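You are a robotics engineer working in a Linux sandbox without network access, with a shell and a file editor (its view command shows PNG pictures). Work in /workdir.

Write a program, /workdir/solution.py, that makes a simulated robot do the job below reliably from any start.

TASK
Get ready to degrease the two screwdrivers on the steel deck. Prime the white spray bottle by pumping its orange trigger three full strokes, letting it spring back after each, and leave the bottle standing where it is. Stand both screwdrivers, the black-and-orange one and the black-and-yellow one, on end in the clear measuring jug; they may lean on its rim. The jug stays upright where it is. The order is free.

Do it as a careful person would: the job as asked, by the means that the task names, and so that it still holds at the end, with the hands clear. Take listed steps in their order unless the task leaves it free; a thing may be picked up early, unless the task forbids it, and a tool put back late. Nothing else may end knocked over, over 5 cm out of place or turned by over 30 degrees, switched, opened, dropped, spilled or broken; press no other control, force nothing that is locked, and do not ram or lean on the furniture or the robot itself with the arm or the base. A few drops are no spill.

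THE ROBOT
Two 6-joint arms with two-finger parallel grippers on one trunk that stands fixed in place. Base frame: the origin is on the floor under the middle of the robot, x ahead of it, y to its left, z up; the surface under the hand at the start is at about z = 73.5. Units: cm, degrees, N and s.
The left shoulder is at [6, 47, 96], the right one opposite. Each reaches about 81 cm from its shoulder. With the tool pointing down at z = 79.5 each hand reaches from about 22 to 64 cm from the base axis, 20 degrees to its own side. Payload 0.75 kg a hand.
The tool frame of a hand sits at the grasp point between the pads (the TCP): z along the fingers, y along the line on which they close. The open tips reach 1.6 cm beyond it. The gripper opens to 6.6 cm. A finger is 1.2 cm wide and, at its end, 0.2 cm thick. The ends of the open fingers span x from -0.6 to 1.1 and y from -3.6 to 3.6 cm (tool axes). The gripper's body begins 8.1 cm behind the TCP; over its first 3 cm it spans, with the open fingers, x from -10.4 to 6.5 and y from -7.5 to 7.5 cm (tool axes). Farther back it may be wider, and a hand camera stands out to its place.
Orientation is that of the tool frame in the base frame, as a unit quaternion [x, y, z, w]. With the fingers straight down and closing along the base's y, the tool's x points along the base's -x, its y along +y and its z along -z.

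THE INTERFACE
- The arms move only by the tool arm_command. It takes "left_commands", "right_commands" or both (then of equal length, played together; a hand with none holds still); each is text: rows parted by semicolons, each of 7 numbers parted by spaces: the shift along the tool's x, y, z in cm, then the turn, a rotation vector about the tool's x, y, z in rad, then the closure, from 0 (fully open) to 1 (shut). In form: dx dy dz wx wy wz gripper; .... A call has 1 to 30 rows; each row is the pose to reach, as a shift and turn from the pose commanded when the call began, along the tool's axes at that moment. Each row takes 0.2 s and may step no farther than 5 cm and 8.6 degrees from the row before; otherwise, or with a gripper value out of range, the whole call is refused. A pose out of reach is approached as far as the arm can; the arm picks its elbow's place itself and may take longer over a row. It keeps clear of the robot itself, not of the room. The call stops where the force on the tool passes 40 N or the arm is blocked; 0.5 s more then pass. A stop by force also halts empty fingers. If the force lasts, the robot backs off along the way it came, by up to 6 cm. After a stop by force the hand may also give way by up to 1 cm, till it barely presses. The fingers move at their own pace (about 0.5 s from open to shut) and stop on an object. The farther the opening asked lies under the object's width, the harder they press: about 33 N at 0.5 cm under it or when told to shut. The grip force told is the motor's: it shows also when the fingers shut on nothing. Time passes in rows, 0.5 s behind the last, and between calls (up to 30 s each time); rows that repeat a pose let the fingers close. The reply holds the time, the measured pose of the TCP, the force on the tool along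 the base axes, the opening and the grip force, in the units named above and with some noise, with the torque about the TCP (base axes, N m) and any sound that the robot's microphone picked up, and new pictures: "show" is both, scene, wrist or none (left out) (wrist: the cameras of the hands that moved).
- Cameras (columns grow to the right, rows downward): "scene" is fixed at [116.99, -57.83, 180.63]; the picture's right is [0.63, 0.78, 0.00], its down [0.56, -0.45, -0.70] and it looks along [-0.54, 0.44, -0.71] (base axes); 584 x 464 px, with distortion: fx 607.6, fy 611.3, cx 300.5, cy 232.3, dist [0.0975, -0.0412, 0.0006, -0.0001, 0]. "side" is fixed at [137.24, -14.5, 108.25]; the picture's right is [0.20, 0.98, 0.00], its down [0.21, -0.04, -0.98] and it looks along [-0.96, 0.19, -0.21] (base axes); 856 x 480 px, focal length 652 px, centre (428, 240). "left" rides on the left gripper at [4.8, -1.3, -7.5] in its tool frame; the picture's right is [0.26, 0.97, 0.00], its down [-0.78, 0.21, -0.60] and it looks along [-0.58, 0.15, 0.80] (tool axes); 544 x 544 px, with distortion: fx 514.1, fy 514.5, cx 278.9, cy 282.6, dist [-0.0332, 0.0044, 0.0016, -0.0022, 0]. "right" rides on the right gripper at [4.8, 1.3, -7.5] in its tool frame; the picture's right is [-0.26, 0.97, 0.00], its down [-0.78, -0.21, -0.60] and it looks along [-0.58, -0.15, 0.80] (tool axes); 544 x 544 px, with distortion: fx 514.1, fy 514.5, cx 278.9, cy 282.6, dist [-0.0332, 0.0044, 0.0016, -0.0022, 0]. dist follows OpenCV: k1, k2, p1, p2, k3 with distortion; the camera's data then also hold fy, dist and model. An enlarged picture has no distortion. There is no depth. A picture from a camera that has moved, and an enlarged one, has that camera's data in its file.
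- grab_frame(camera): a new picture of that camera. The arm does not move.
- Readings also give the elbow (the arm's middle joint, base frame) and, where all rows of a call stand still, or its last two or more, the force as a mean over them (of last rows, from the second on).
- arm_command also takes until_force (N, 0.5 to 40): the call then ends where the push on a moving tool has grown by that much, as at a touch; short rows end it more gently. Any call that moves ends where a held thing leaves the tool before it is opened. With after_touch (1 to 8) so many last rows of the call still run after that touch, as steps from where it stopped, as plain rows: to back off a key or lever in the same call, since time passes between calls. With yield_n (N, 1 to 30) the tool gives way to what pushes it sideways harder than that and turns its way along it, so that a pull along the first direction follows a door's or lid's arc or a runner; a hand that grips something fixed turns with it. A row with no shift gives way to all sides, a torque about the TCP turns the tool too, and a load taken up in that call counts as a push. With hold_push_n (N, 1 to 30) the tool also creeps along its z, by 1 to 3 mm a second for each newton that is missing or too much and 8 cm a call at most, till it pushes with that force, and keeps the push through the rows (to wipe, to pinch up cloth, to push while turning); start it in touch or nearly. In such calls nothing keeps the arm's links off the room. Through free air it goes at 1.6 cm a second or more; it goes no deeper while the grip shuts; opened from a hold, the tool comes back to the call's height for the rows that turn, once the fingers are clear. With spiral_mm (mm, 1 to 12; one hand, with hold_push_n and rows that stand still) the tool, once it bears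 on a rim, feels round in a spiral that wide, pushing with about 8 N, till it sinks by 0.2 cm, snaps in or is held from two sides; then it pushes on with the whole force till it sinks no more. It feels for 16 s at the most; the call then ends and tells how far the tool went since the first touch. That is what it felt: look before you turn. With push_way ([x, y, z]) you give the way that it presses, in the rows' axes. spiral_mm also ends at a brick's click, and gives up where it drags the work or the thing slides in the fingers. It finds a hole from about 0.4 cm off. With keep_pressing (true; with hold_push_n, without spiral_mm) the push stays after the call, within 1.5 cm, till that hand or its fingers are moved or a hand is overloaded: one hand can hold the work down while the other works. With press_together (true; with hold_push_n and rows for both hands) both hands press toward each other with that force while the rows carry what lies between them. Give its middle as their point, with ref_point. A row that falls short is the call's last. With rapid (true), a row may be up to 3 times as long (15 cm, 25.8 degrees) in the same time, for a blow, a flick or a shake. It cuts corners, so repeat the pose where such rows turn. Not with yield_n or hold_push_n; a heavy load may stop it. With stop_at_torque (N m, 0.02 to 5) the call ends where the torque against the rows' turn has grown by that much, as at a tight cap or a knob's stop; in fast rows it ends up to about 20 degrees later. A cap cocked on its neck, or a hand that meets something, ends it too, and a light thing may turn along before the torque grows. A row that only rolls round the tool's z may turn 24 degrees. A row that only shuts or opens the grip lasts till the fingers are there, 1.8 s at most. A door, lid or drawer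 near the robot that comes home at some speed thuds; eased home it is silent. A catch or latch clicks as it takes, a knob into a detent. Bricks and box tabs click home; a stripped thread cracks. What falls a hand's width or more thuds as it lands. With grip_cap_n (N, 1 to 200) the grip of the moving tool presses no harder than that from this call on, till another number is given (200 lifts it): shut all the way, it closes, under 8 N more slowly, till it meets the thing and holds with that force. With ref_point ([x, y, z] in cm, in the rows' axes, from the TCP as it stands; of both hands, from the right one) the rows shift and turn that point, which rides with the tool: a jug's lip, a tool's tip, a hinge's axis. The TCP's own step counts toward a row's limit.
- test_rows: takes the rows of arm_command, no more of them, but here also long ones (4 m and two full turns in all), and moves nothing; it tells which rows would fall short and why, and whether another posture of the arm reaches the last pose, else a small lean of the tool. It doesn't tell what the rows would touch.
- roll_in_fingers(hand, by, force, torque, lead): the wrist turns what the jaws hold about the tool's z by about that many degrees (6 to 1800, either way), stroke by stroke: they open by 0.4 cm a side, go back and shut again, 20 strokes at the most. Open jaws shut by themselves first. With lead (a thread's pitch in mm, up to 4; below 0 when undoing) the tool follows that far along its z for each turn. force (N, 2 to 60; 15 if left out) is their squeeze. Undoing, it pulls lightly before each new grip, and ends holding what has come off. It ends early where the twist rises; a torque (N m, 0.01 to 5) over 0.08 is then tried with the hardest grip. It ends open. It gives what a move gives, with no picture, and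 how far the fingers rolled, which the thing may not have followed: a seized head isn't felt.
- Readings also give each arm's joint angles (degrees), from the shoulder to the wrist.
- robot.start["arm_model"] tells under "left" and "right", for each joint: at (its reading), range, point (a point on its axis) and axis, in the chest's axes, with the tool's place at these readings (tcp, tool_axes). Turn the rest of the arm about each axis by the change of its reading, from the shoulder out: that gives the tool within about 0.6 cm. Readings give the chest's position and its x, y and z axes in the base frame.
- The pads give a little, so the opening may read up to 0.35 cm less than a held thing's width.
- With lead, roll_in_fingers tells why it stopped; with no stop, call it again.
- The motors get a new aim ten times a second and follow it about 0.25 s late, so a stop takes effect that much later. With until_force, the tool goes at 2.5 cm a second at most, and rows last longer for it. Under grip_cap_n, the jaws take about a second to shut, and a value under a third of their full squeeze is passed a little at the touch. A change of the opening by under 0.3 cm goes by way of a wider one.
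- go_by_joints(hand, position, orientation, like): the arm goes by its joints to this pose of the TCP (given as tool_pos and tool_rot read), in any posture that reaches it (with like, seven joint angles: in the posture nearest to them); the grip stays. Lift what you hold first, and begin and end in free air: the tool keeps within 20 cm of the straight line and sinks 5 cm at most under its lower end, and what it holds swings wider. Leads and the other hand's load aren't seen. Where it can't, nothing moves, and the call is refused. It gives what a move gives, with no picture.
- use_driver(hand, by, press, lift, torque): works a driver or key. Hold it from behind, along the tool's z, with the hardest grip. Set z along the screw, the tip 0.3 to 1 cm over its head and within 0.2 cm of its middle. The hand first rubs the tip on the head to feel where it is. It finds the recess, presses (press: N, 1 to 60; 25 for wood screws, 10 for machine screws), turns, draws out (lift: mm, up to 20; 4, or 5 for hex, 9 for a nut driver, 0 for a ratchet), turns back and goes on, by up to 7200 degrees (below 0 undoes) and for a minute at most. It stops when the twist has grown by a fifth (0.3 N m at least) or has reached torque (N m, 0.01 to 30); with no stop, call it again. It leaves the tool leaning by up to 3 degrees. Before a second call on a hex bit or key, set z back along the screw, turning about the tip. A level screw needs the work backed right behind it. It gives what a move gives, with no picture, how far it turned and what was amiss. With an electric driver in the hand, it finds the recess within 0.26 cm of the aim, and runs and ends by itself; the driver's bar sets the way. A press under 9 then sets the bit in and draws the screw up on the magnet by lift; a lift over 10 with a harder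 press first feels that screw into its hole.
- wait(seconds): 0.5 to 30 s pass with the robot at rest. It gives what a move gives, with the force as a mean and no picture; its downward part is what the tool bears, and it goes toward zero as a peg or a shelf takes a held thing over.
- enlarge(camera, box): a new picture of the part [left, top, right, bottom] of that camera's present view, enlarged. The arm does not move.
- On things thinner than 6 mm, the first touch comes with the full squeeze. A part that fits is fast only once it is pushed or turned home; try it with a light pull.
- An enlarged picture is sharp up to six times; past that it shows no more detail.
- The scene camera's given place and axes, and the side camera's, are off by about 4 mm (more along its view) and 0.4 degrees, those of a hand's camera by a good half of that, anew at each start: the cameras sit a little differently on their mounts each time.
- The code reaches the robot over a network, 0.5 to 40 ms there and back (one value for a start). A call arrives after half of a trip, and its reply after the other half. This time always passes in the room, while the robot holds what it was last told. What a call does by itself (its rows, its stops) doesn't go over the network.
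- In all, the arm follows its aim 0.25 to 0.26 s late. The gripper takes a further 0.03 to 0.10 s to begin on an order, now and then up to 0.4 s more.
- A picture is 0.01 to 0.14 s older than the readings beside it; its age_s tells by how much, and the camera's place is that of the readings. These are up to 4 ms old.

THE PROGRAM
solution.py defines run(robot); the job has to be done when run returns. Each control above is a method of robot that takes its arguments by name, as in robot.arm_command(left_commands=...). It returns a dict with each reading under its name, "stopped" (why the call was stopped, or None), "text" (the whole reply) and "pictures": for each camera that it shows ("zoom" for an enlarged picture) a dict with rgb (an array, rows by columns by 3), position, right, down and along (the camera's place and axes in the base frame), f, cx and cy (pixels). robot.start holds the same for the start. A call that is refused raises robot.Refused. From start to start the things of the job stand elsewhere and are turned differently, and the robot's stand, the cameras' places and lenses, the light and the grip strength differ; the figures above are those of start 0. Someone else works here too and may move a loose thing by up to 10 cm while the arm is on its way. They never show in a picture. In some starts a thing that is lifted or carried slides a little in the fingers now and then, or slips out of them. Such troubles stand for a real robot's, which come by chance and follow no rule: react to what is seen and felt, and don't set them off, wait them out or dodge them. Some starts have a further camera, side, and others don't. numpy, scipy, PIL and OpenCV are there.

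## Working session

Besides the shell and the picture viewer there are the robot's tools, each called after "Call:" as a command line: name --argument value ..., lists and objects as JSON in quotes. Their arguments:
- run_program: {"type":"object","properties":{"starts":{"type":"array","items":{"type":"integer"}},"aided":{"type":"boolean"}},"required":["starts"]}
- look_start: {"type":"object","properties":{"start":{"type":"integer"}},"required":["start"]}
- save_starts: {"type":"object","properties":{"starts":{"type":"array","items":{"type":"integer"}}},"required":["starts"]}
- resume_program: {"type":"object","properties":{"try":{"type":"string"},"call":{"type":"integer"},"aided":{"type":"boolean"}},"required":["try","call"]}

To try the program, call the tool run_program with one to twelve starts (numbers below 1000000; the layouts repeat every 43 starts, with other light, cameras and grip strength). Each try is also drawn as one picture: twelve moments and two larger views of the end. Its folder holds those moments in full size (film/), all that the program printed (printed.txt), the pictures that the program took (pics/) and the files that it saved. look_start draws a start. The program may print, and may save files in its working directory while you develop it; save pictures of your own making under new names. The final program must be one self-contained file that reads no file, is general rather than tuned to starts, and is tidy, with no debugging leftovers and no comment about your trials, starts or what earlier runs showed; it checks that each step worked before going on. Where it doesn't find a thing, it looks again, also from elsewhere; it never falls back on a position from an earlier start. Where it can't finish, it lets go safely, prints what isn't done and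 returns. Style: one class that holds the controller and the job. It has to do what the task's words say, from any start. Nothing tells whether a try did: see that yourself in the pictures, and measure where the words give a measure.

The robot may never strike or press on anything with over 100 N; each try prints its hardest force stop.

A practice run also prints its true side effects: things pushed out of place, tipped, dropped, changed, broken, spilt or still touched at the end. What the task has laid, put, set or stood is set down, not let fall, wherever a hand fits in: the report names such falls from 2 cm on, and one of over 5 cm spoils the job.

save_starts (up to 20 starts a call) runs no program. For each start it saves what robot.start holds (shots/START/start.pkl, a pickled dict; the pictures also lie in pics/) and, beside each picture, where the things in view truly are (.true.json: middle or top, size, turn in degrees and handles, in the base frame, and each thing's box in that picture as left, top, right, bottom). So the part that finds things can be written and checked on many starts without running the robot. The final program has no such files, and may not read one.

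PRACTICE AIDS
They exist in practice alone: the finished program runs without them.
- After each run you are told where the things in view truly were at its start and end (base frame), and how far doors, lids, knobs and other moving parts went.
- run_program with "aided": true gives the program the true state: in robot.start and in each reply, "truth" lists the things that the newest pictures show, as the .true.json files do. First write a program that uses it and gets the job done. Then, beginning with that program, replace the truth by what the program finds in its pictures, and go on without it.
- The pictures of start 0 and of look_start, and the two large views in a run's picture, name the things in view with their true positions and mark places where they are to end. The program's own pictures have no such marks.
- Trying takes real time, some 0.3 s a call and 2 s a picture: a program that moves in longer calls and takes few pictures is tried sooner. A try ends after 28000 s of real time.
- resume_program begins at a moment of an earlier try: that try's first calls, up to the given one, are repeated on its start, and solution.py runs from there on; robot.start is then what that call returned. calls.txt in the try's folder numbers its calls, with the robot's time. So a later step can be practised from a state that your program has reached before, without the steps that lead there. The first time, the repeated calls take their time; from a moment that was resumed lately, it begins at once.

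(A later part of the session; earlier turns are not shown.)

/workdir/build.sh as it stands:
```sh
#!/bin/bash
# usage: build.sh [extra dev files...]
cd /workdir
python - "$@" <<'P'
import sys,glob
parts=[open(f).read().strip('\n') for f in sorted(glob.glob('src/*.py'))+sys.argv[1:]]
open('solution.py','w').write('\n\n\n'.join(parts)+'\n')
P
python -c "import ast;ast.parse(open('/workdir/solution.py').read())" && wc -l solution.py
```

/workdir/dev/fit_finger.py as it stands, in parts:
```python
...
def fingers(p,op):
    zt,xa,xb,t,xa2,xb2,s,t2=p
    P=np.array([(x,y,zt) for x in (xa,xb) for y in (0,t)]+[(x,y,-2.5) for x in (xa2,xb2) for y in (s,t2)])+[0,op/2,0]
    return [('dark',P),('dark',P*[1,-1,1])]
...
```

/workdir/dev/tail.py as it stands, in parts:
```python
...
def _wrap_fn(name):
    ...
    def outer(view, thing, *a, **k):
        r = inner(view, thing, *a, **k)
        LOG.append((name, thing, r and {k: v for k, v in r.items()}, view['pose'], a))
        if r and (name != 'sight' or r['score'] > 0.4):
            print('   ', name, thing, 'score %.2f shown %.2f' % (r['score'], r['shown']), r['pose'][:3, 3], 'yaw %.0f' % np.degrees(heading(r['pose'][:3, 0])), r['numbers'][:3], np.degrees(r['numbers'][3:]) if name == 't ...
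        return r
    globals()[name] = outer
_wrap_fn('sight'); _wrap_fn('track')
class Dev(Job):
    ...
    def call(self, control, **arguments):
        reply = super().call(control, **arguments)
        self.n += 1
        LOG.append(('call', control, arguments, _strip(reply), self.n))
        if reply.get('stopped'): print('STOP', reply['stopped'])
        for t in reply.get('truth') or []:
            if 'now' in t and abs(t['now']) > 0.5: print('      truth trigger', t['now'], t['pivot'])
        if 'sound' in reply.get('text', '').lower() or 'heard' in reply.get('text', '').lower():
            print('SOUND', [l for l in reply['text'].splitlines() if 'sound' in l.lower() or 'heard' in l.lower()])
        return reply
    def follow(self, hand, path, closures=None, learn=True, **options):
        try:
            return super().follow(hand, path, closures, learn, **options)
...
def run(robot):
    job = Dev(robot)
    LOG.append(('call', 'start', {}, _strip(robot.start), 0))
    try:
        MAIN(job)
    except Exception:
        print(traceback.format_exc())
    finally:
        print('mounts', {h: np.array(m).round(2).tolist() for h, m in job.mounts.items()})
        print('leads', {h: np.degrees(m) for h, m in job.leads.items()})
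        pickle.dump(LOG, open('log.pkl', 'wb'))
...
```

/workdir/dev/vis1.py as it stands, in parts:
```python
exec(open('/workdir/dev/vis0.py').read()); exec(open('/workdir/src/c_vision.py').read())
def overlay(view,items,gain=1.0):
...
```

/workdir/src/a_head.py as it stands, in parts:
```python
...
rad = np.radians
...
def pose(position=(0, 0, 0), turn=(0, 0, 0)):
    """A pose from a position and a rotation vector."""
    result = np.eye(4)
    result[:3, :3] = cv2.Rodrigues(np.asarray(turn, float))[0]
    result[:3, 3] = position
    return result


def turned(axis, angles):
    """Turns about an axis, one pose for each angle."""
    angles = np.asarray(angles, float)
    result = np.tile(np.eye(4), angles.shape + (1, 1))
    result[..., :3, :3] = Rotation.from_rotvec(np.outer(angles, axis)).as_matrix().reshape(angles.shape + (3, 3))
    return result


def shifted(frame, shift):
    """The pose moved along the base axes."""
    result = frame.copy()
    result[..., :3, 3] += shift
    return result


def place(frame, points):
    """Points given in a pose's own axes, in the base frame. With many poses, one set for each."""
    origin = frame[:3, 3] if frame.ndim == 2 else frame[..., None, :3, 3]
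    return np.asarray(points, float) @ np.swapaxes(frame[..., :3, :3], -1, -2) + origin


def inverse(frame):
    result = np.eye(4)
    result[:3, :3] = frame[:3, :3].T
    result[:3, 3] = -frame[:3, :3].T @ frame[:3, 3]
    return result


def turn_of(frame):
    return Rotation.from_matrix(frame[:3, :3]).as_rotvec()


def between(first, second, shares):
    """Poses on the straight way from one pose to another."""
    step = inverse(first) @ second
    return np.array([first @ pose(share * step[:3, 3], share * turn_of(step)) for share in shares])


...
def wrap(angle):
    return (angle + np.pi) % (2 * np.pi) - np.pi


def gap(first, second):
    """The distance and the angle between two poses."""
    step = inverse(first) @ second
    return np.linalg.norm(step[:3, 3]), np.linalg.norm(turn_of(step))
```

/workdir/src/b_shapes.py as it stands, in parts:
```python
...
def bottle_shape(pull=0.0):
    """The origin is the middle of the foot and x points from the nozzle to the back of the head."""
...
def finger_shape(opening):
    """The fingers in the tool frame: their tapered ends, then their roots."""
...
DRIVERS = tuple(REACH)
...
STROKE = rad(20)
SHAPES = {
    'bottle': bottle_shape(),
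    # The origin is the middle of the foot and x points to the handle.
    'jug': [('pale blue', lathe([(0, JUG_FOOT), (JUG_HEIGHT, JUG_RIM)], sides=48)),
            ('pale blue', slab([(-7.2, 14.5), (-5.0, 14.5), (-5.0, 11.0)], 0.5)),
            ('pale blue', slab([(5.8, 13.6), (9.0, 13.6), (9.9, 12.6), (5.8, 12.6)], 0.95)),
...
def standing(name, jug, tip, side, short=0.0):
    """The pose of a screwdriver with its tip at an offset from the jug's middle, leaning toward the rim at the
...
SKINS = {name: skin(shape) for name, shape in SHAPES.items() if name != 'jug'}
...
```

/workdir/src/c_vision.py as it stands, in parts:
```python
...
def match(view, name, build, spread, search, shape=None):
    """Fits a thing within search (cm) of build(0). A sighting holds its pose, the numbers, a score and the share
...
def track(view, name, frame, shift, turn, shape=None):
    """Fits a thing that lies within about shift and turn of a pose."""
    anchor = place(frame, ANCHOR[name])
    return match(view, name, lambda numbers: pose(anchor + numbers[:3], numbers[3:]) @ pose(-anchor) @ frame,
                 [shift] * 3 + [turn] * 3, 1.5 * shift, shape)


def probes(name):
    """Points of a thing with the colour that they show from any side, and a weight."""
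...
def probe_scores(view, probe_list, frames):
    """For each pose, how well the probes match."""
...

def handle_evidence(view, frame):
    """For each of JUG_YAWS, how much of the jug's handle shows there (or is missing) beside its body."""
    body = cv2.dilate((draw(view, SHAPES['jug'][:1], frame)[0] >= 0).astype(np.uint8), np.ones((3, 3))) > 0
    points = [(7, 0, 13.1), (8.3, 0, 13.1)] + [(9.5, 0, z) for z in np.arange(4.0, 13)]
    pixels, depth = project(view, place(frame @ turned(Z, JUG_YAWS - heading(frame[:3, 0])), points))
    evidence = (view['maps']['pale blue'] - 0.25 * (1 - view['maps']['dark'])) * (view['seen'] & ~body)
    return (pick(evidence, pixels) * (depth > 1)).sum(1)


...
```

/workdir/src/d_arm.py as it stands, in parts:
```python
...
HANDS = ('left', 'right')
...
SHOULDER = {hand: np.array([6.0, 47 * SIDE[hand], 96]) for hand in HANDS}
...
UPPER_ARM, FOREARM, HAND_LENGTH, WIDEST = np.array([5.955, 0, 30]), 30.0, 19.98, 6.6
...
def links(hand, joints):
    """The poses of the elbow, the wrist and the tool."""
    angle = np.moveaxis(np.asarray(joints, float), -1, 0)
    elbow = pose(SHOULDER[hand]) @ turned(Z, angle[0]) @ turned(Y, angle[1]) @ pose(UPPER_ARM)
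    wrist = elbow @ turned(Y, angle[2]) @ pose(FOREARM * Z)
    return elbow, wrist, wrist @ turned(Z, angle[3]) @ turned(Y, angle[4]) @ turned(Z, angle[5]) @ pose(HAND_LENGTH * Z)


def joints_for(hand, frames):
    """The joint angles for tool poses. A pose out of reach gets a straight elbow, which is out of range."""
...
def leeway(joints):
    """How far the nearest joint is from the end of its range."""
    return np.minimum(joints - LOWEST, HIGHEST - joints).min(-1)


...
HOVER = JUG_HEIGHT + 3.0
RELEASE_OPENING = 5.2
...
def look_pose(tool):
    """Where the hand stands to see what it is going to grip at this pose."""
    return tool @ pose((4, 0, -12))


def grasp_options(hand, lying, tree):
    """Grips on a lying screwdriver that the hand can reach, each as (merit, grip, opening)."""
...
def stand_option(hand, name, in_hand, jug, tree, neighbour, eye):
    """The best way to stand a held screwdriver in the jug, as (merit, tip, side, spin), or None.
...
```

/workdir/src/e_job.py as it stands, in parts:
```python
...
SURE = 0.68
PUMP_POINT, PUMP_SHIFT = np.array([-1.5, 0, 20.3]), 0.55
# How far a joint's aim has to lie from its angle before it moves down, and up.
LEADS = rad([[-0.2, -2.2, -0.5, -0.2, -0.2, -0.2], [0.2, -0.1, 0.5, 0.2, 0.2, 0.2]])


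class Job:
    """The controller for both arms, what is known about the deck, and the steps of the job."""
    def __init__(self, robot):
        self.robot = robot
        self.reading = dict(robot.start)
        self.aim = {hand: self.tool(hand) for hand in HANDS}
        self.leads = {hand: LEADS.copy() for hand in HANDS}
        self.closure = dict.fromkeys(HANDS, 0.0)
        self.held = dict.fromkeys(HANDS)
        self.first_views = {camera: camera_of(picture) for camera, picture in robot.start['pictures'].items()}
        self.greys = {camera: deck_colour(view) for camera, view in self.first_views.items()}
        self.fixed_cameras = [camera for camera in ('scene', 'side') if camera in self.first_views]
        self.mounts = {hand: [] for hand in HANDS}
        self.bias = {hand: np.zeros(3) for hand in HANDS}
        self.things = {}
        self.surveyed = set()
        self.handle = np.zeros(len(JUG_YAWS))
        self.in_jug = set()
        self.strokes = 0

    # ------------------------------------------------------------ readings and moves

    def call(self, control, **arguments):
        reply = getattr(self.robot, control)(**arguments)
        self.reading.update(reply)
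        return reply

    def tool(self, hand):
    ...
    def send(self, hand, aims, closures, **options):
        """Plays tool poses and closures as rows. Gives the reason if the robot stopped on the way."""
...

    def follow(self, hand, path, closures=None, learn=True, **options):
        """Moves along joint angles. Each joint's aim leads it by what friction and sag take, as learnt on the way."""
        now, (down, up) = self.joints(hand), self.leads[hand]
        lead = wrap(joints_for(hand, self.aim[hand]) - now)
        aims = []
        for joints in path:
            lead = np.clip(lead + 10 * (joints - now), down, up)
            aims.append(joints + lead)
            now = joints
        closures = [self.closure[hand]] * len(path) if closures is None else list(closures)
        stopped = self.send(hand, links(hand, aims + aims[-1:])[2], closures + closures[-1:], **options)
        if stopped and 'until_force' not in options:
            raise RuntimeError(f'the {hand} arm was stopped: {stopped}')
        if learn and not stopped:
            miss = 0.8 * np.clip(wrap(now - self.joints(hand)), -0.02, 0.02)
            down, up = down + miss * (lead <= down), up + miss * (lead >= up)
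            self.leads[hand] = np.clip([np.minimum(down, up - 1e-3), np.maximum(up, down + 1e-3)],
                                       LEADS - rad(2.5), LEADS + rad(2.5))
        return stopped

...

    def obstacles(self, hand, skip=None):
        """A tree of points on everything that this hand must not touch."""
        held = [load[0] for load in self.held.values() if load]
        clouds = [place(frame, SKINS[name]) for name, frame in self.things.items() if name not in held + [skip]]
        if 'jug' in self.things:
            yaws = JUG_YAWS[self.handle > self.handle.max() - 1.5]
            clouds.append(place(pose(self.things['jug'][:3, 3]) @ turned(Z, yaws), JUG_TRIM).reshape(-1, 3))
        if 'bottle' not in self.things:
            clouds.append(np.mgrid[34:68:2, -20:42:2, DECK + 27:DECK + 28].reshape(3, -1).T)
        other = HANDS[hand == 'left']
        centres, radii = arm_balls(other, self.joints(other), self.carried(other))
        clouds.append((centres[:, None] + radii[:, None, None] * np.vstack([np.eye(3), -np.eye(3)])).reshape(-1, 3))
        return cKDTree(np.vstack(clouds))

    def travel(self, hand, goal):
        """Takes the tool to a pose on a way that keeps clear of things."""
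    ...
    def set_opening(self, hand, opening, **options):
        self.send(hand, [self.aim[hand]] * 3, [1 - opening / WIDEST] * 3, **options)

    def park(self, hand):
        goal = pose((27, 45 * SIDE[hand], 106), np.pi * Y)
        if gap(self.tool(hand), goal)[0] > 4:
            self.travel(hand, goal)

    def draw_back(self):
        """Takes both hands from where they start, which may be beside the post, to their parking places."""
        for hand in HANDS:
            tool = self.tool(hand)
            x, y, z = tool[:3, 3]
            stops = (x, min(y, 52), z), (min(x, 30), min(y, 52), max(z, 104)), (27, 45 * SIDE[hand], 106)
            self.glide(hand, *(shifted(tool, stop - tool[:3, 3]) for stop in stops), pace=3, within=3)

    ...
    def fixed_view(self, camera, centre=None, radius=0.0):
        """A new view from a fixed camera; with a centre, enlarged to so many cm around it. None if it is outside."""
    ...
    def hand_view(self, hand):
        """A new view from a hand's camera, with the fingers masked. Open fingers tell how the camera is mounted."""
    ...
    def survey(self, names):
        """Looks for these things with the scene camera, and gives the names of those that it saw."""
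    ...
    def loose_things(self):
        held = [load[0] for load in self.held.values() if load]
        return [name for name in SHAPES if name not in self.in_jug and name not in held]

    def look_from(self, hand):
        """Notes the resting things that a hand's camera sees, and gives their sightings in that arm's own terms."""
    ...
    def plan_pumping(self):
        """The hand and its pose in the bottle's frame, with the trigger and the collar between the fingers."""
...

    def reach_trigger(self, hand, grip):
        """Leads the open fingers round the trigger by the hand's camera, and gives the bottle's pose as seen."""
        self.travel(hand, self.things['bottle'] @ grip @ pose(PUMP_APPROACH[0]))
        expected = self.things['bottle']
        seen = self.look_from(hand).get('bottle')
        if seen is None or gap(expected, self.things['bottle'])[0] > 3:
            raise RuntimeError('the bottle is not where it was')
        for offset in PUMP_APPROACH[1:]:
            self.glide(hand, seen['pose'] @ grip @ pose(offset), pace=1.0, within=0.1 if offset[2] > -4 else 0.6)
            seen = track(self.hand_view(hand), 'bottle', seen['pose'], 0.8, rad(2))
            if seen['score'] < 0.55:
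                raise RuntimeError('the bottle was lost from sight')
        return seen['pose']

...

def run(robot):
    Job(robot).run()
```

View /workdir/v/s1.png

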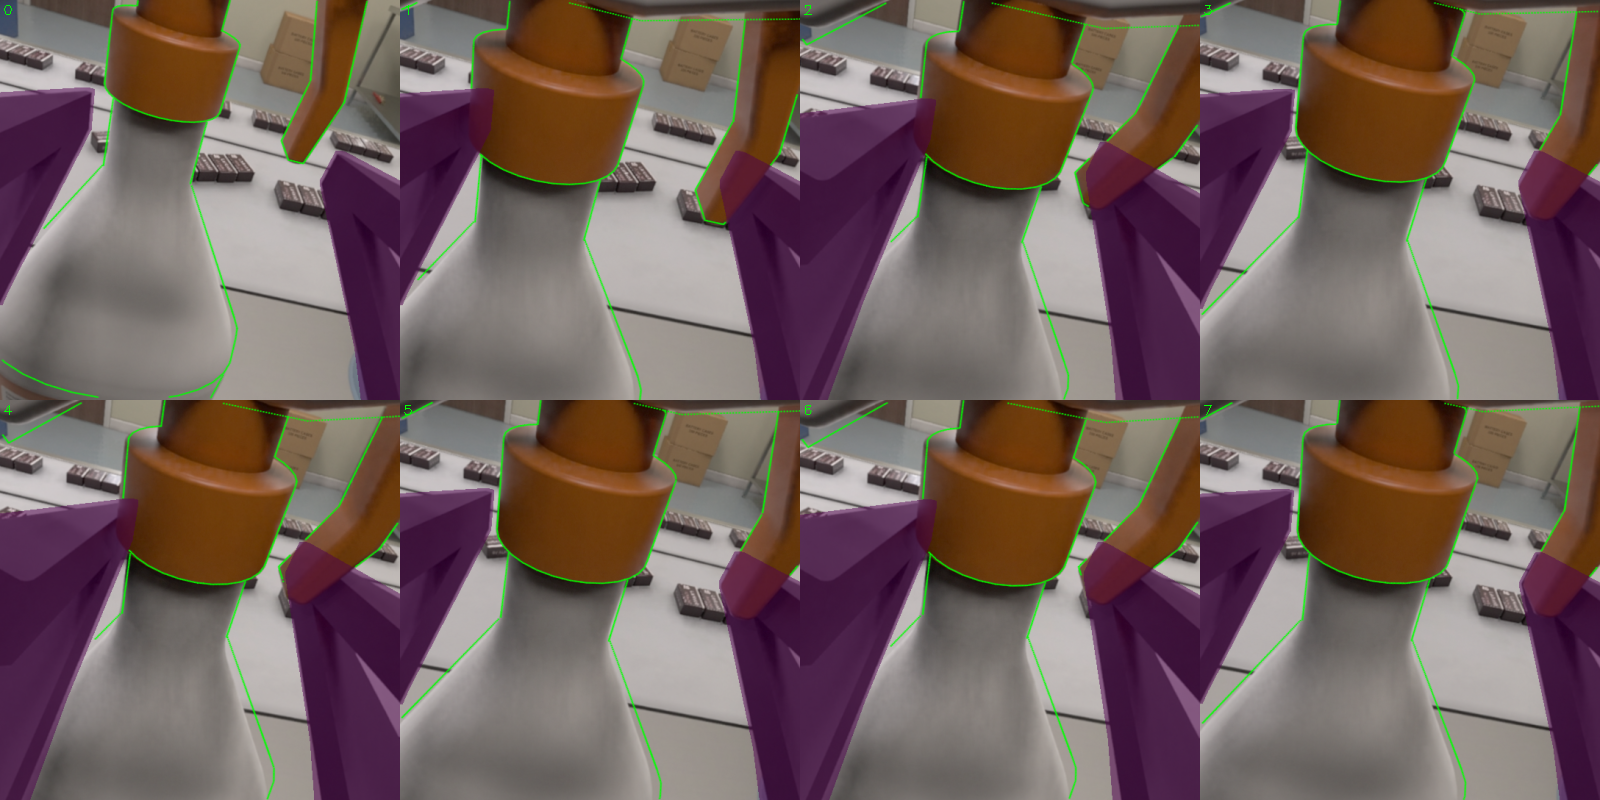

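```bash
cd /workdir && python - <<'E'
s=open('src/e_job.py').read()
s=s.replace("""PUMP_POINT, PUMP_SHIFT = np.array([-1.5, 0, 20.3]), 0.55
# How far a joint's aim has to lie from its angle before it moves down, and up.
LEADS = rad([[-0.2, -2.2, -0.5, -0.2, -0.2, -0.2], [0.2, -0.1, 0.5, 0.2, 0.2, 0.2]])
""","""# In the bottle's frame: where the tool stands between trigger and collar, and where the rear finger bears.
PUMP_POINT, COLLAR_BACK = np.array([-1.45, 0, 20.3]), np.array([1.63, 0, 21.2])
PUMP_APPROACH = [(6, 0, -11), (2.5, 0, -6.5), (0, 0, -3.6), (0, 0, -2.8), (0, 0, 0)]
# How far a joint's aim has to lie from its angle before it moves down, and up. The shoulder's is for a long reach.
LEADS = rad([[-0.2, -2.3, -0.5, -0.2, -0.2, -0.2], [0.2, -0.1, 0.5, 0.2, 0.2, 0.2]])
""")
s=s.replace("self.leads = {hand: LEADS.copy() for hand in HANDS}","self.trim = {hand: np.zeros_like(LEADS) for hand in HANDS}")
a=s.index("    def follow("); b=s.index("    def obstacles(")
s=s[:a]+'''    def follow(self, hand, path, closures=None, learn=False, **options):
        """Moves along joint angles. Each joint's aim leads it by what friction and sag take, which it may learn."""
        now = self.joints(hand)
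        lead = wrap(joints_for(hand, self.aim[hand]) - now)
        aims = []
        for joints, tool in zip(path, links(hand, path)[2]):
            reach = np.clip((np.linalg.norm((tool[:3, 3] - SHOULDER[hand])[:2]) - 15) / 35, 0.15, 1.2)
            down, up = LEADS * (1, reach, 1, 1, 1, 1) + self.trim[hand]
            lead = np.clip(lead + 10 * (joints - now), np.minimum(down, up - 1e-3), up)
            aims.append(joints + lead)
            now = joints
        closures = [self.closure[hand]] * len(path) if closures is None else list(closures)
        stopped = self.send(hand, links(hand, aims + aims[-1:])[2], closures + closures[-1:], **options)
        if stopped and 'until_force' not in options:
            raise RuntimeError(f'the {hand} arm was stopped: {stopped}')
        if learn and not stopped:
            miss = 0.7 * np.clip(wrap(now - self.joints(hand)), -0.012, 0.012)
            self.trim[hand] = np.clip(self.trim[hand] + miss * [lead <= down, lead >= up], -rad(1.5), rad(1.5))
        return stopped

    def line(self, hand, goals, pace):
        """Joint angles along straight lines from the tool through these poses, about pace (cm) apart."""
        frames, last = [], self.tool(hand)
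        for goal in goals:
            distance, angle = gap(last, goal)
            count = int(max(distance, 25 * angle) / pace) + 1
            shares = np.arange(1.0, count + 1)
            if goal is goals[-1]:
                shares = np.append(shares[:-1], count - np.array([0.4, 0.1, 0]))
            frames.extend(between(last, goal, shares / count))
            last = goal
        path = joints_for(hand, np.array(frames))
        if leeway(path).min() < -rad(2) or np.abs(np.diff([self.joints(hand), *path], axis=0)).max() > 0.6:
            raise RuntimeError(f'the {hand} arm cannot follow a straight line there')
        return path

    def glide(self, hand, *goals, pace=1.5, within=0.6):
        """Moves the tool in straight lines through these poses, and corrects it till it is within so much."""
        self.follow(hand, self.line(hand, goals, pace), learn=pace <= 1.5)
        for _ in range(3):
            if gap(self.tool(hand), goals[-1])[0] < within:
                break
            self.follow(hand, self.line(hand, goals[-1:], pace), learn=True)

'''+s[b:]
a=s.index("    def reach_trigger(")
s=s[:a]+'''    def see_head(self, hand, bottle, pull=0.0):
        """The bottle's pose, shifted to where the hand's camera sees its head."""
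        seen = track(self.hand_view(hand), 'bottle', bottle, 0.8, rad(2), bottle_shape(pull))
        if seen['score'] < 0.55:
            raise RuntimeError('the head of the bottle was lost from sight')
        return shifted(bottle, place(seen['pose'], PUMP_POINT) - place(bottle, PUMP_POINT))

    def reach_trigger(self, hand, grip):
        """Leads the open fingers round the trigger by the hand's camera, and gives the bottle's pose as seen."""
        expected = self.things['bottle']
        self.travel(hand, expected @ grip @ pose(PUMP_APPROACH[0]))
        seen = self.look_from(hand).get('bottle')
        if seen is None or gap(expected, self.things['bottle'])[0] > 3:
            raise RuntimeError('the bottle is not where it was')
        self.glide(hand, seen['pose'] @ grip @ pose(PUMP_APPROACH[1]), pace=1.0)
        seen = track(self.hand_view(hand), 'bottle', seen['pose'], 0.8, rad(2))
        if seen['score'] < 0.55:
            raise RuntimeError('the head of the bottle was lost from sight')
        bottle = seen['pose']
        for offset in PUMP_APPROACH[2:-1]:
            self.glide(hand, bottle @ grip @ pose(offset), pace=1.0, within=0.15)
            bottle = self.see_head(hand, bottle)
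        self.glide(hand, bottle @ grip, pace=0.5, within=0.5)
        return self.centre_on_trigger(hand, bottle, grip)

    def centre_on_trigger(self, hand, bottle, grip):
        """Sets the open fingers so that neither touches the bottle, which may have crept and lean on one."""
        for _ in range(8):
            bottle = self.see_head(hand, bottle)
            off = place(inverse(bottle), self.tool(hand)[:3, 3]) - PUMP_POINT
            if np.all(np.abs(off) < (0.14, 0.45, 0.35)):
                break
            self.glide(hand, bottle @ grip, pace=0.5, within=0.15)
        return bottle

    def squeeze(self, hand, bottle, grip, closures):
        """Works the fingers while the hand shifts and rolls, so that one stays on the collar and the other
        follows the trigger's arc."""
        shares = np.clip((np.array(closures) - 0.1) / 0.22, 0, 1)
        tools = np.array([bottle @ pose(COLLAR_BACK, -rad(2.5) * share * Y) @ pose(0.75 * share * X - COLLAR_BACK) @ grip
                          for share in shares])
        self.follow(hand, joints_for(hand, tools), closures)

    def stroke_is_full(self, hand, bottle):
        """The pump clicks at the end of its stroke. Failing that, the jaws' width and the picture have to agree."""
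        if 'click' in self.heard:
            return True
        if not 3.9 < self.opening(hand) < 5.0:
            return False
        view = self.hand_view(hand)
        full, short = (track(view, 'bottle', bottle, 0.8, rad(2), bottle_shape(pull))['score']
                       for pull in (STROKE, 0.7 * STROKE))
        return full > max(short, 0.55)

    def leave_trigger(self, hand, bottle, grip):
        """Draws the fingers straight off the bottle, and sees that it has not come along."""
        for _ in range(4):
            self.glide(hand, bottle @ grip @ pose(-2.8 * Z), pace=0.4, within=9)
            now = self.see_head(hand, bottle)
            if gap(now, bottle)[0] < 1.0:
                break
            self.glide(hand, bottle @ grip, pace=0.4)
            bottle = self.centre_on_trigger(hand, bottle, grip)
        self.glide(hand, bottle @ grip @ pose(-7 * Z), bottle @ grip @ pose(PUMP_APPROACH[0]), within=9)

    def prime(self):
        self.locate('bottle')
        hand, grip = self.plan_pumping()
        bottle = self.reach_trigger(hand, grip)
        steps = np.repeat(np.arange(0.1, 0.36, 0.05), 2)
        for _ in range(5):
            self.heard = ''
            self.squeeze(hand, bottle, grip, [*steps, 0.45, 1, 1])
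            full = self.stroke_is_full(hand, bottle)
            self.squeeze(hand, bottle, grip, [*steps[::-1], 0, 0])
            self.strokes += full
            bottle = self.centre_on_trigger(hand, bottle, grip)
            if self.strokes == 3:
                break
        self.leave_trigger(hand, bottle, grip)
        self.park(hand)

    # ------------------------------------------------------------ the screwdrivers

    def locate(self, name):
        if name not in self.survey([name]) and name not in self.things:
            raise RuntimeError(f'the {name} was not found')

    def plan_standing(self, hand, name, in_hand):
        others = [place(self.things[other], SKINS[other]) for other in self.in_jug]
        return stand_option(hand, name, in_hand, self.things['jug'], self.obstacles(hand, name),
                            cKDTree(np.vstack(others)) if others else None, self.first_views['scene']['pose'][:3, 3])

    def plan_grasp(self, name):
        """The hand, its pose on the screwdriver and its opening that serve best for both picking and standing it."""
        options = [(merit, hand, grip, opening) for hand in HANDS
                   for merit, grip, opening in grasp_options(hand, self.things[name], self.obstacles(hand, name))]
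        kinds, plans = set(), []
        for merit, hand, grip, opening in sorted(options, key=lambda option: -option[0]):
            kind = hand, round(grip[0, 2], 1), grip[0, 0] > 0, round(grip[0, 3])
            if kind not in kinds and len(plans) < 10:
                kinds.add(kind)
                stand = self.plan_standing(hand, name, inverse(grip))
                if stand:
                    plans.append((merit + stand[0], hand, grip, opening))
        if not plans:
            raise RuntimeError(f'no hand can take the {name} to the jug')
        return max(plans, key=lambda plan: plan[0])[1:]

    def pick_up(self, name):
        """Grips a screwdriver's handle by the hand's camera and lifts it. Gives the hand."""
        self.locate(name)
        hand, grip, opening = self.plan_grasp(name)
        self.park(HANDS[hand == 'left'])
        expected = self.things[name]
        self.travel(hand, look_pose(expected @ grip))
        seen = self.look_from(hand).get(name)
        if seen is None or np.any(np.array(gap(expected, self.things[name])) > (3, rad(15))):
            raise RuntimeError(f'the {name} is not where it was')
        self.glide(hand, seen['pose'] @ grip @ pose((1, 0, -5)))
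        seen = track(self.hand_view(hand), name, seen['pose'], 0.7, rad(1.5))
        if seen['score'] < 0.55:
            raise RuntimeError(f'the {name} was lost from sight')
        lying = seen['pose']
        if opening < WIDEST:
            self.set_opening(hand, opening)
        self.glide(hand, lying @ grip @ pose(-2.5 * Z), lying @ grip, pace=0.8, within=0.3)
        self.set_opening(hand, 0)
        in_hand = inverse(self.tool(hand)) @ lying
        self.held[hand] = name, shifted(inverse(grip), (in_hand[:3, 3] - inverse(grip)[:3, 3]) * (1, 0, 1))
        self.check_grip(hand)
        self.glide(hand, shifted(self.tool(hand), 8 * Z), pace=1.2, within=9)
        return hand

    def check_grip(self, hand):
        if not 2.0 < self.opening(hand) < 3.9:
            name, self.held[hand] = self.held[hand][0], None
            raise RuntimeError(f'the {name} is not in the fingers')

    def see_load(self, hand):
        """Checks that the screwdriver is still held, and sees from the hand how it lies in the fingers."""
        self.check_grip(hand)
        name, in_hand = self.held[hand]
        view, tool = self.hand_view(hand), self.tool(hand)
        seen = match(view, name, lambda numbers: tool @ pose(numbers[:3], numbers[3:]) @ in_hand,
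                     [0.8, 0.15, 0.4, rad(1.5), rad(6), rad(1.5)], 1.0)
        if seen['score'] > 0.55:
            self.held[hand] = name, inverse(tool) @ seen['pose']
        return self.held[hand][1]

    def watch_load(self, hand, in_hand):
        """Where the scene camera sees the held screwdriver, as a pose in the tool frame as it is read."""
        name, tool = self.held[hand][0], self.tool(hand)
        view = self.fixed_view('scene', place(tool @ in_hand, 5 * X), 16)
        if view is None:
            return in_hand
        seen = seek(view, name, [shifted(tool @ in_hand, (x, y, 0)) for x in np.arange(-5, 5.1, 0.4)
                                 for y in np.arange(-5, 5.1, 0.4)], self.hiding_fingers(hand))
        return inverse(tool) @ seen['pose'] if seen['score'] > 0.55 else in_hand

    def hiding_fingers(self, hand):
        name, in_hand = self.held[hand]
        return [(None, place(inverse(in_hand), points)) for _, points in finger_shape(self.opening(hand))]

    def stand_in_jug(self, hand):
        name = self.held[hand][0]
        for _ in range(4):
            in_hand = self.see_load(hand)
            self.locate('jug')
            jug, option = self.things['jug'], self.plan_standing(hand, name, in_hand)
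            if option is None:
                raise RuntimeError(f'the {hand} hand cannot stand the {name} in the jug')
            _, tip, side, spin = option

            def goal(up, short):
                frame = standing(name, self.things['jug'], tip, side, short) @ turned(X, spin)
                return shifted(frame, up * Z) @ inverse(in_hand)

            self.travel(hand, goal(HOVER, 1.5))
            slid = gap(in_hand, self.see_load(hand))
            self.locate('jug')
            if gap(jug, self.things['jug'])[0] < 2 and slid[0] < 1 and slid[1] < rad(10):
                break
        else:
            raise RuntimeError(f'the {name} could not be brought over the jug')
        in_hand = self.watch_load(hand, self.held[hand][1])
        self.glide(hand, goal(HOVER, 1.5), within=0.5)
        in_hand = self.watch_load(hand, in_hand)
        self.glide(hand, goal(HOVER - 1, 1.5), goal(5, 1.5), within=0.5)
        in_hand = self.watch_load(hand, in_hand)
        self.glide(hand, goal(1.8, 0.5), pace=0.8, within=0.5)
        self.watch_load(hand, in_hand)
        self.follow(hand, self.line(hand, [goal(-1.8, 0.5)], 0.25), until_force=5)
        self.watch_load(hand, in_hand)
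        self.things[name] = self.tool(hand) @ in_hand
        self.set_opening(hand, RELEASE_OPENING)
        self.held[hand] = None
        self.in_jug.add(name)
        self.fixed_view('scene', place(self.things[name], 5 * X), 16)
        tool = self.tool(hand)
        self.glide(hand, shifted(tool @ pose(-7 * Z), 2.8 * Z), pace=0.8, within=9)
        self.set_opening(hand, WIDEST)
        self.park(hand)
        self.fixed_view('scene', place(self.things[name], 5 * X), 16)

    def run(self):
        self.draw_back()
        self.survey(self.loose_things())
        self.prime()
        for name in DRIVERS:
            self.stand_in_jug(self.pick_up(name))


def run(robot):
    Job(robot).run()
'''
s=s.replace("""        self.reading.update(reply)
        return reply""","""        self.reading.update(reply)
        self.heard += str(reply.get('heard') or '')
        return reply""")
s=s.replace("        self.strokes = 0\n","        self.strokes = 0\n        self.heard = ''\n")
open('src/e_job.py','w').write(s)
s=open('src/c_vision.py').read()
s=s.replace('''def handle_evidence(''','''def seek(view, name, frames, hiding=()):
    """Fits a screwdriver that is off the deck, from the likeliest of these poses, whose height is about right."""
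    frames = np.array(frames)
    scores = probe_scores(view, probes(name), frames)
    near = frames[scores > scores.max() - 0.02]
    first = near[np.linalg.norm(near[:, :3, 3] - np.median(near[:, :3, 3], 0), axis=1).argmin()]
    return match(view, name, lambda numbers: pose(first[:3, 3] + numbers[:3], numbers[3:]) @ pose(-first[:3, 3]) @ first,
                 [1.5, 1.5, 0.5] + [rad(4)] * 3, 1.0, SHAPES[name] + list(hiding))


def handle_evidence(''')
open('src/c_vision.py','w').write(s)
s=open('dev/tail.py').read()
s=s.replace("learn=True, **options):\n        try","learn=False, **options):\n        try").replace("job.leads","job.trim")
s=s.replace("_wrap_fn('sight'); _wrap_fn('track')","_wrap_fn('sight'); _wrap_fn('track'); _wrap_fn('seek')").replace("if name == 'track' else","if name != 'sight' else")
s=s.replace("LOG.append((name, thing, r and {k: v for k, v in r.items()}, view['pose'], a))","LOG.append((name, thing, r and {k: v for k, v in r.items()}, view['pose'], a if name != 'seek' else a[1:]))")
s=s.replace("""        for t in reply.get('truth') or []:
            if 'now' in t and abs(t['now']) > 0.5: print('      truth trigger', t['now'], t['pivot'])
        if 'sound' in reply.get('text', '').lower() or 'heard' in reply.get('text', '').lower():
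            print('SOUND', [l for l in reply['text'].splitlines() if 'sound' in l.lower() or 'heard' in l.lower()])
""","""        for t in reply.get('truth') or []:
            if control != 'arm_command':
                if 'now' in t and self.strokes < 3: print('      truth trigger', t['now'], t['pivot'])
                if t['name'].endswith('screwdriver') and t['centre'][2] > 76: print('      truth', {k: v for k, v in t.items() if k not in ('box', 'size')})
                if t['name'].endswith('jug') and control == 'enlarge' and any(self.held.values()): print('      truth jug', t['centre'], t['yaw'], t['tilt'])
        if reply.get('heard'): print('HEARD', reply['heard'])
""")
s=s.replace("def run(robot):\n    job = Dev","""    def see_load(self, hand):
        before = self.held[hand][1]; r = super().see_load(hand); d = inverse(before) @ r
        print('    load', r[:3, 3], 'change', d[:3, 3], np.degrees(turn_of(d)))
        return r
    def plan_grasp(self, name):
        h, g, o = r = super().plan_grasp(name)
        print('PLAN', name, h, 'way %d tilt %d roll %d g %.1f o %.1f' % (np.sign(g[0,0]), np.degrees(np.arcsin(g[0,2])), np.degrees(np.arcsin(g[1,2])), g[0,3], o))
        return r
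def run(robot):
    job = Dev""")
open('dev/tail.py','w').write(s)
E
./build.sh dev/tail.py
```

```text
1227 solution.py
```

Call:
run_program --starts '[12]' --aided true

```text
start 12: the program ran to its end; ended at 36 s after 27 calls; force stops 0; side effects: spray trigger was pressed out of turn; spray is still touched; spray trigger is still touched; picture: runs/008_start12/film.png
truly, at the start (base frame, cm): spray bottle trigger middle [51.5, 12.1, 96.0], turned to -0.0 degrees (shut 0.0, open 20.0); cross screwdriver middle [52.2, -44.7, 75.0], turned 91.0 degrees; flat screwdriver middle [36.5, -26.8, 75.0], turned -73.0 degrees; tape measure middle [41.5, -49.1, 76.8], turned 90.0 degrees; measuring jug middle [55.9, -7.9, 80.7], turned -141.0 degrees
truly, at the end (base frame, cm): spray bottle trigger middle [51.5, 11.8, 96.1], turned to 0.0 degrees (shut 0.0, open 20.0); cross screwdriver middle [52.2, -44.7, 75.0], turned 91.0 degrees; flat screwdriver middle [36.5, -26.8, 75.0], turned -73.0 degrees; spray bottle middle [51.5, 15.4, 87.0], turned 90.0 degrees; measuring jug middle [55.9, -7.9, 80.7], turned -141.0 degrees; tape measure middle [41.5, -49.1, 76.8], turned 90.0 degrees; block battery middle [82.7, 14.0, 74.4], turned 114.0 degrees; block battery middle [83.9, 11.5, 74.4], turned 115.0 degrees; block battery middle [84.9, 8.8, 74.4], turned 113.0 degrees; block battery middle [82.1, -0.2, 74.4], turned 93.0 degrees; block battery middle [84.5, 23.1, 74.4], turned 35.0 degrees; block battery middle [82.2, -3.0, 74.4], turned 93.0 degrees; block battery middle [86.2, 6.4, 74.4], turned 114.0 degrees; block battery middle [82.2, -5.8, 74.4], turned 93.0 degrees; block battery middle [85.0, 30.4, 74.4], turned 72.0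 degrees; block battery middle [82.4, -8.6, 74.4], turned 94.0 degrees
truly, parts that move: spray bottle trigger turns from 0 (shut) to 20 (open) degrees: -0 at the start, -0 to 20 on the way, 0 at the end
h trigger -0.0 [51.5, 12.5, 98.3]
    track bottle score 0.81 shown 0.90 [50.55 15.15 73.14] yaw 87 [0.09 0.12 0.03] [ 0.59  1.93 -0.77]
HEARD click
#21 t28 l 15 [50.4  13.43 93.22] miss [-0.06  0.08 -0.04] [-0.01  0.08  0.21  0.18  0.39  0.11] o 4.56 31.8 F [7.9, -9.5, -10.5]
#22 t32 l 14 [50.5  12.51 93.22] miss [ 0.07 -0.04 -0.11] [ 0.11  0.27 -0.07  0.49  0.1  -0.2 ] o 6.61 0.0 F [-6.4, 9.5, 5.6]
      truth trigger -0.0 [51.5, 12.2, 98.3]
    track bottle score 0.74 shown 0.90 [50.51 14.88 73.12] yaw 88 [ 0.02 -0.3  -0.01] [ 0.62  1.86 -0.13]
#24 t33 l 3 [50.57 12.38 93.34] miss [0.18 0.11 0.04] [ 0.31  0.05 -0.    0.47 -0.01 -0.07] o 6.61 0.1 F [-6.7, 9.4, 4.5]
#25 t35 l 3 [50.44 12.25 93.36] miss [ 0.05 -0.02  0.06] [ 0.01  0.02 -0.17 -0.1  -0.01  0.62] o 6.61 0.1 F [-3.4, 7.7, 0.4]
      truth trigger -0.0 [51.6, 12.2, 98.3]
    track bottle score 0.78 shown 0.90 [50.59 14.81 73.15] yaw 88 [ 0.12 -0.07  0.05] [ 0.57  1.83 -0.22]
STOP stopped in row 4 (left hand): the held thing left the tool; the commanded pose is now the measured one
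#27 t36 l 15 [50.43 12.22 93.33] miss [-0.06 -0.79  0.06] [-0.63  0.64 -1.42 -0.49 -0.06 -1.07] o 6.01 4.4 F [-1.9, 1.4, 0.0]
Traceback (most recent call last):
  File "solution.py", line 1219, in run
    MAIN(job)
    ~~~~^^^^^
  File "solution.py", line 1227, in MAIN
    job.run()
    ~~~~~~~^^
  File "solution.py", line 1159, in run
    self.prime()
    ~~~~~~~~~~^^
  File "solution.py", line 1023, in prime
    self.squeeze(hand, bottle, grip, [*steps, 0.45, 1, 1])
    ~~~~~~~~~~~~^^^^^^^^^^^^^^^^^^^^^^^^^^^^^^^^^^^^^^^^^^
  File "solution.py", line 992, in squeeze
    self.follow(hand, joints_for(hand, tools), closures)
    ~~~~~~~~~~~^^^^^^^^^^^^^^^^^^^^^^^^^^^^^^^^^^^^^^^^^
  File "solution.py", line 1203, in follow
    return super().follow(hand, path, closures, learn, **options)
           ~~~~~~~~~~~~~~^^^^^^^^^^^^^^^^^^^^^^^^^^^^^^^^^^^^^^^^
  File "solution.py", line 785, in follow
    raise RuntimeError(f'the {hand} arm was stopped: {stopped}')
RuntimeError: the left arm was stopped: stopped in row 4 (left hand): the held thing left the tool; the commanded pose is now the measured one

mounts {'left': [[0.12, 0.2, 0.14], [0.13, 0.18, 0.13], [0.13, 0.21, 0.14], [0.11, 0.18, 0.11], [0.09, 0.17, 0.11]], 'right': []}
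leads {'left': array([[-0.22,  0.  , -0.03, -0.34, -0.3 , -0.36],
       [-0.36,  0.03,  0.  , -0.56,  0.  , -0.52]]), 'right': array([[0., 0., 0., 0., 0., 0.],
       [0., 0., 0., 0., 0., 0.]])}
```

```bash
cd /workdir && python - <<'E'
s=open('src/e_job.py').read()
s=s.replace("""    def follow(self, hand, path, closures=None, learn=False, **options):""","""    def follow(self, hand, path, closures=None, learn=False, may_stop=False, **options):""")
s=s.replace("if stopped and 'until_force' not in options:","if stopped and not may_stop:")
s=s.replace("0.25), until_force=5)","0.25), may_stop=True, until_force=5)")
s=s.replace("""        self.follow(hand, joints_for(hand, tools), closures)
""","""        if self.follow(hand, joints_for(hand, tools), closures, may_stop=True):
            self.follow(hand, joints_for(hand, tools[-3:]), closures[-3:], may_stop=True)
            self.set_opening(hand, WIDEST * (1 - closures[-1]))
""")
s=s.replace("steps = np.repeat(np.arange(0.1, 0.36, 0.05), 2)","steps = np.arange(0.07, 0.4, 0.06)")
s=s.replace("[*steps, 0.45, 1, 1]","[*steps, 1, 1]")
open('src/e_job.py','w').write(s)
E
./build.sh dev/tail.py
```

```text
1229 solution.py
```

Call:
run_program --starts '[12]' --aided true

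```text
start 12: the program ran to its end; ended at 78 s after 55 calls; force stops 0; side effects: screwdriver is still touched; picture: runs/009_start12/film.png
truly, at the start (base frame, cm): spray bottle trigger middle [51.5, 12.1, 96.0], turned to -0.0 degrees (shut 0.0, open 20.0); cross screwdriver middle [52.2, -44.7, 75.0], turned 91.0 degrees; flat screwdriver middle [36.5, -26.8, 75.0], turned -73.0 degrees; tape measure middle [41.5, -49.1, 76.8], turned 90.0 degrees; measuring jug middle [55.9, -7.9, 80.7], turned -141.0 degrees
truly, at the end (base frame, cm): spray bottle trigger middle [50.6, 11.3, 96.0], turned to -0.0 degrees (shut 0.0, open 20.0); cross screwdriver middle [52.2, -44.7, 83.0], turned 91.0 degrees; jug top [57.0, -7.0, 73.9], turned -141.0 degrees; flat screwdriver middle [36.5, -26.8, 75.0], turned -73.0 degrees; tape measure middle [41.5, -49.1, 76.8], turned 90.0 degrees; block battery middle [79.7, -46.7, 74.4], turned 90.0 degrees; block battery middle [79.8, -43.9, 74.4], turned 90.0 degrees; block battery middle [79.8, -41.1, 74.4], turned 90.0 degrees; block battery middle [79.7, -38.3, 74.4], turned 90.0 degrees; block battery middle [82.0, -31.4, 74.4], turned 84.0 degrees; block battery middle [82.3, -28.6, 74.4], turned 85.0 degrees; block battery middle [82.5, -25.8, 74.4], turned 84.0 degrees; block battery middle [82.9, -23.0, 74.4], turned 84.0 degrees; spray bottle middle [51.2, 14.9, 87.0], turned 81.0 degrees; measuring jug middle [55.9, -7.9, 80.7], turned -141.0 degrees
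truly, parts that move: spray bottle trigger turns from 0 (shut) to 20 (open) degrees: -0 at the start, -0 to 20 on the way, -0 at the end
 o 6.58 0.1 F [4.8, -2.2, 3.9]
#52 t78 r 9 [ 52.44 -52.06  83.89] miss [-0.    0.02 -0.06] [ 0.04  0.14 -0.13 -0.05  0.13  0.07] o 3.21 31.6 F [-0.1, 0.6, -9.9]
      truth {'name': 'cross screwdriver', 'centre': [52.2, -44.7, 83.0], 'yaw': 91.0, 'tilt': 0, 'foot_top_z': [81.4, 84.5], 'handles': [[52.3, -50.4, 82.9]]}
    load [-1.43  0.    1.08] change [-0.22  0.    0.04] [ 0.25 -0.04 -0.19]
      truth {'name': 'cross screwdriver', 'centre': [52.2, -44.7, 83.0], 'yaw': 91.0, 'tilt': 0, 'foot_top_z': [81.4, 84.5], 'handles': [[52.3, -50.4, 82.9]]}
    sight jug score 0.80 shown 1.00 [56.05 -7.32 73.5 ] yaw -0 [ 0.13  0.09 -0.  ] 
      truth {'name': 'cross screwdriver', 'centre': [52.2, -44.7, 83.0], 'yaw': 91.0, 'tilt': 0, 'foot_top_z': [81.4, 84.5], 'handles': [[52.3, -50.4, 82.9]]}
Traceback (most recent call last):
  File "solution.py", line 1221, in run
    MAIN(job)
    ~~~~^^^^^
  File "solution.py", line 1229, in MAIN
    job.run()
    ~~~~~~~^^
  File "solution.py", line 1163, in run
    self.stand_in_jug(self.pick_up(name))
    ~~~~~~~~~~~~~~~~~^^^^^^^^^^^^^^^^^^^^
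  File "solution.py", line 1121, in stand_in_jug
    self.locate('jug')
    ~~~~~~~~~~~^^^^^^^
  File "solution.py", line 1038, in locate
    if name not in self.survey([name]) and name not in self.things:
                   ~~~~~~~~~~~^^^^^^^^
  File "solution.py", line 905, in survey
    close = self.fixed_view('scene', place(rough['pose'], ANCHOR[name]), 17)
  File "solution.py", line 873, in fixed_view
    picture = self.call('enlarge', camera=camera, box=[int(value) for value in box.ravel()])['pictures']['zoom']
              ~~~~~~~~~^^^^^^^^^^^^^^^^^^^^^^^^^^^^^^^^^^^^^^^^^^^^^^^^^^^^^^^^^^^^^^^^^^^^^
  File "solution.py", line 1200, in call
    if t['name'].endswith('jug') and control == 'enlarge' and any(self.held.values()): print('      truth jug', t['centre'], t['yaw'], t['tilt'])
                                                                                                                ~^^^^^^^^^^
KeyError: 'centre'

mounts {'left': [[0.08, 0.18, 0.12], [0.09, 0.2, 0.11], [0.1, 0.2, 0.11], [0.09, 0.21, 0.14], [0.06, 0.21, 0.17], [0.12, 0.19, 0.07], [0.15, 0.19, 0.08], [0.14, 0.19, 0.06]], 'right': [[0.06, 0.11, -0.39], [0.05, 0.1, -0.36]]}
leads {'left': array([[-0.14, -0.03,  0.12, -0.25, -0.33, -0.5 ],
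       [-0.32, -0.  , -0.46, -0.74, -0.41, -0.27]]), 'right': array([[ 0.  , -0.1 ,  0.09, -0.47, -0.2 ,  0.42],
       [-0.19,  0.21, -0.02, -0.9 , -0.09,  0.32]])}
```

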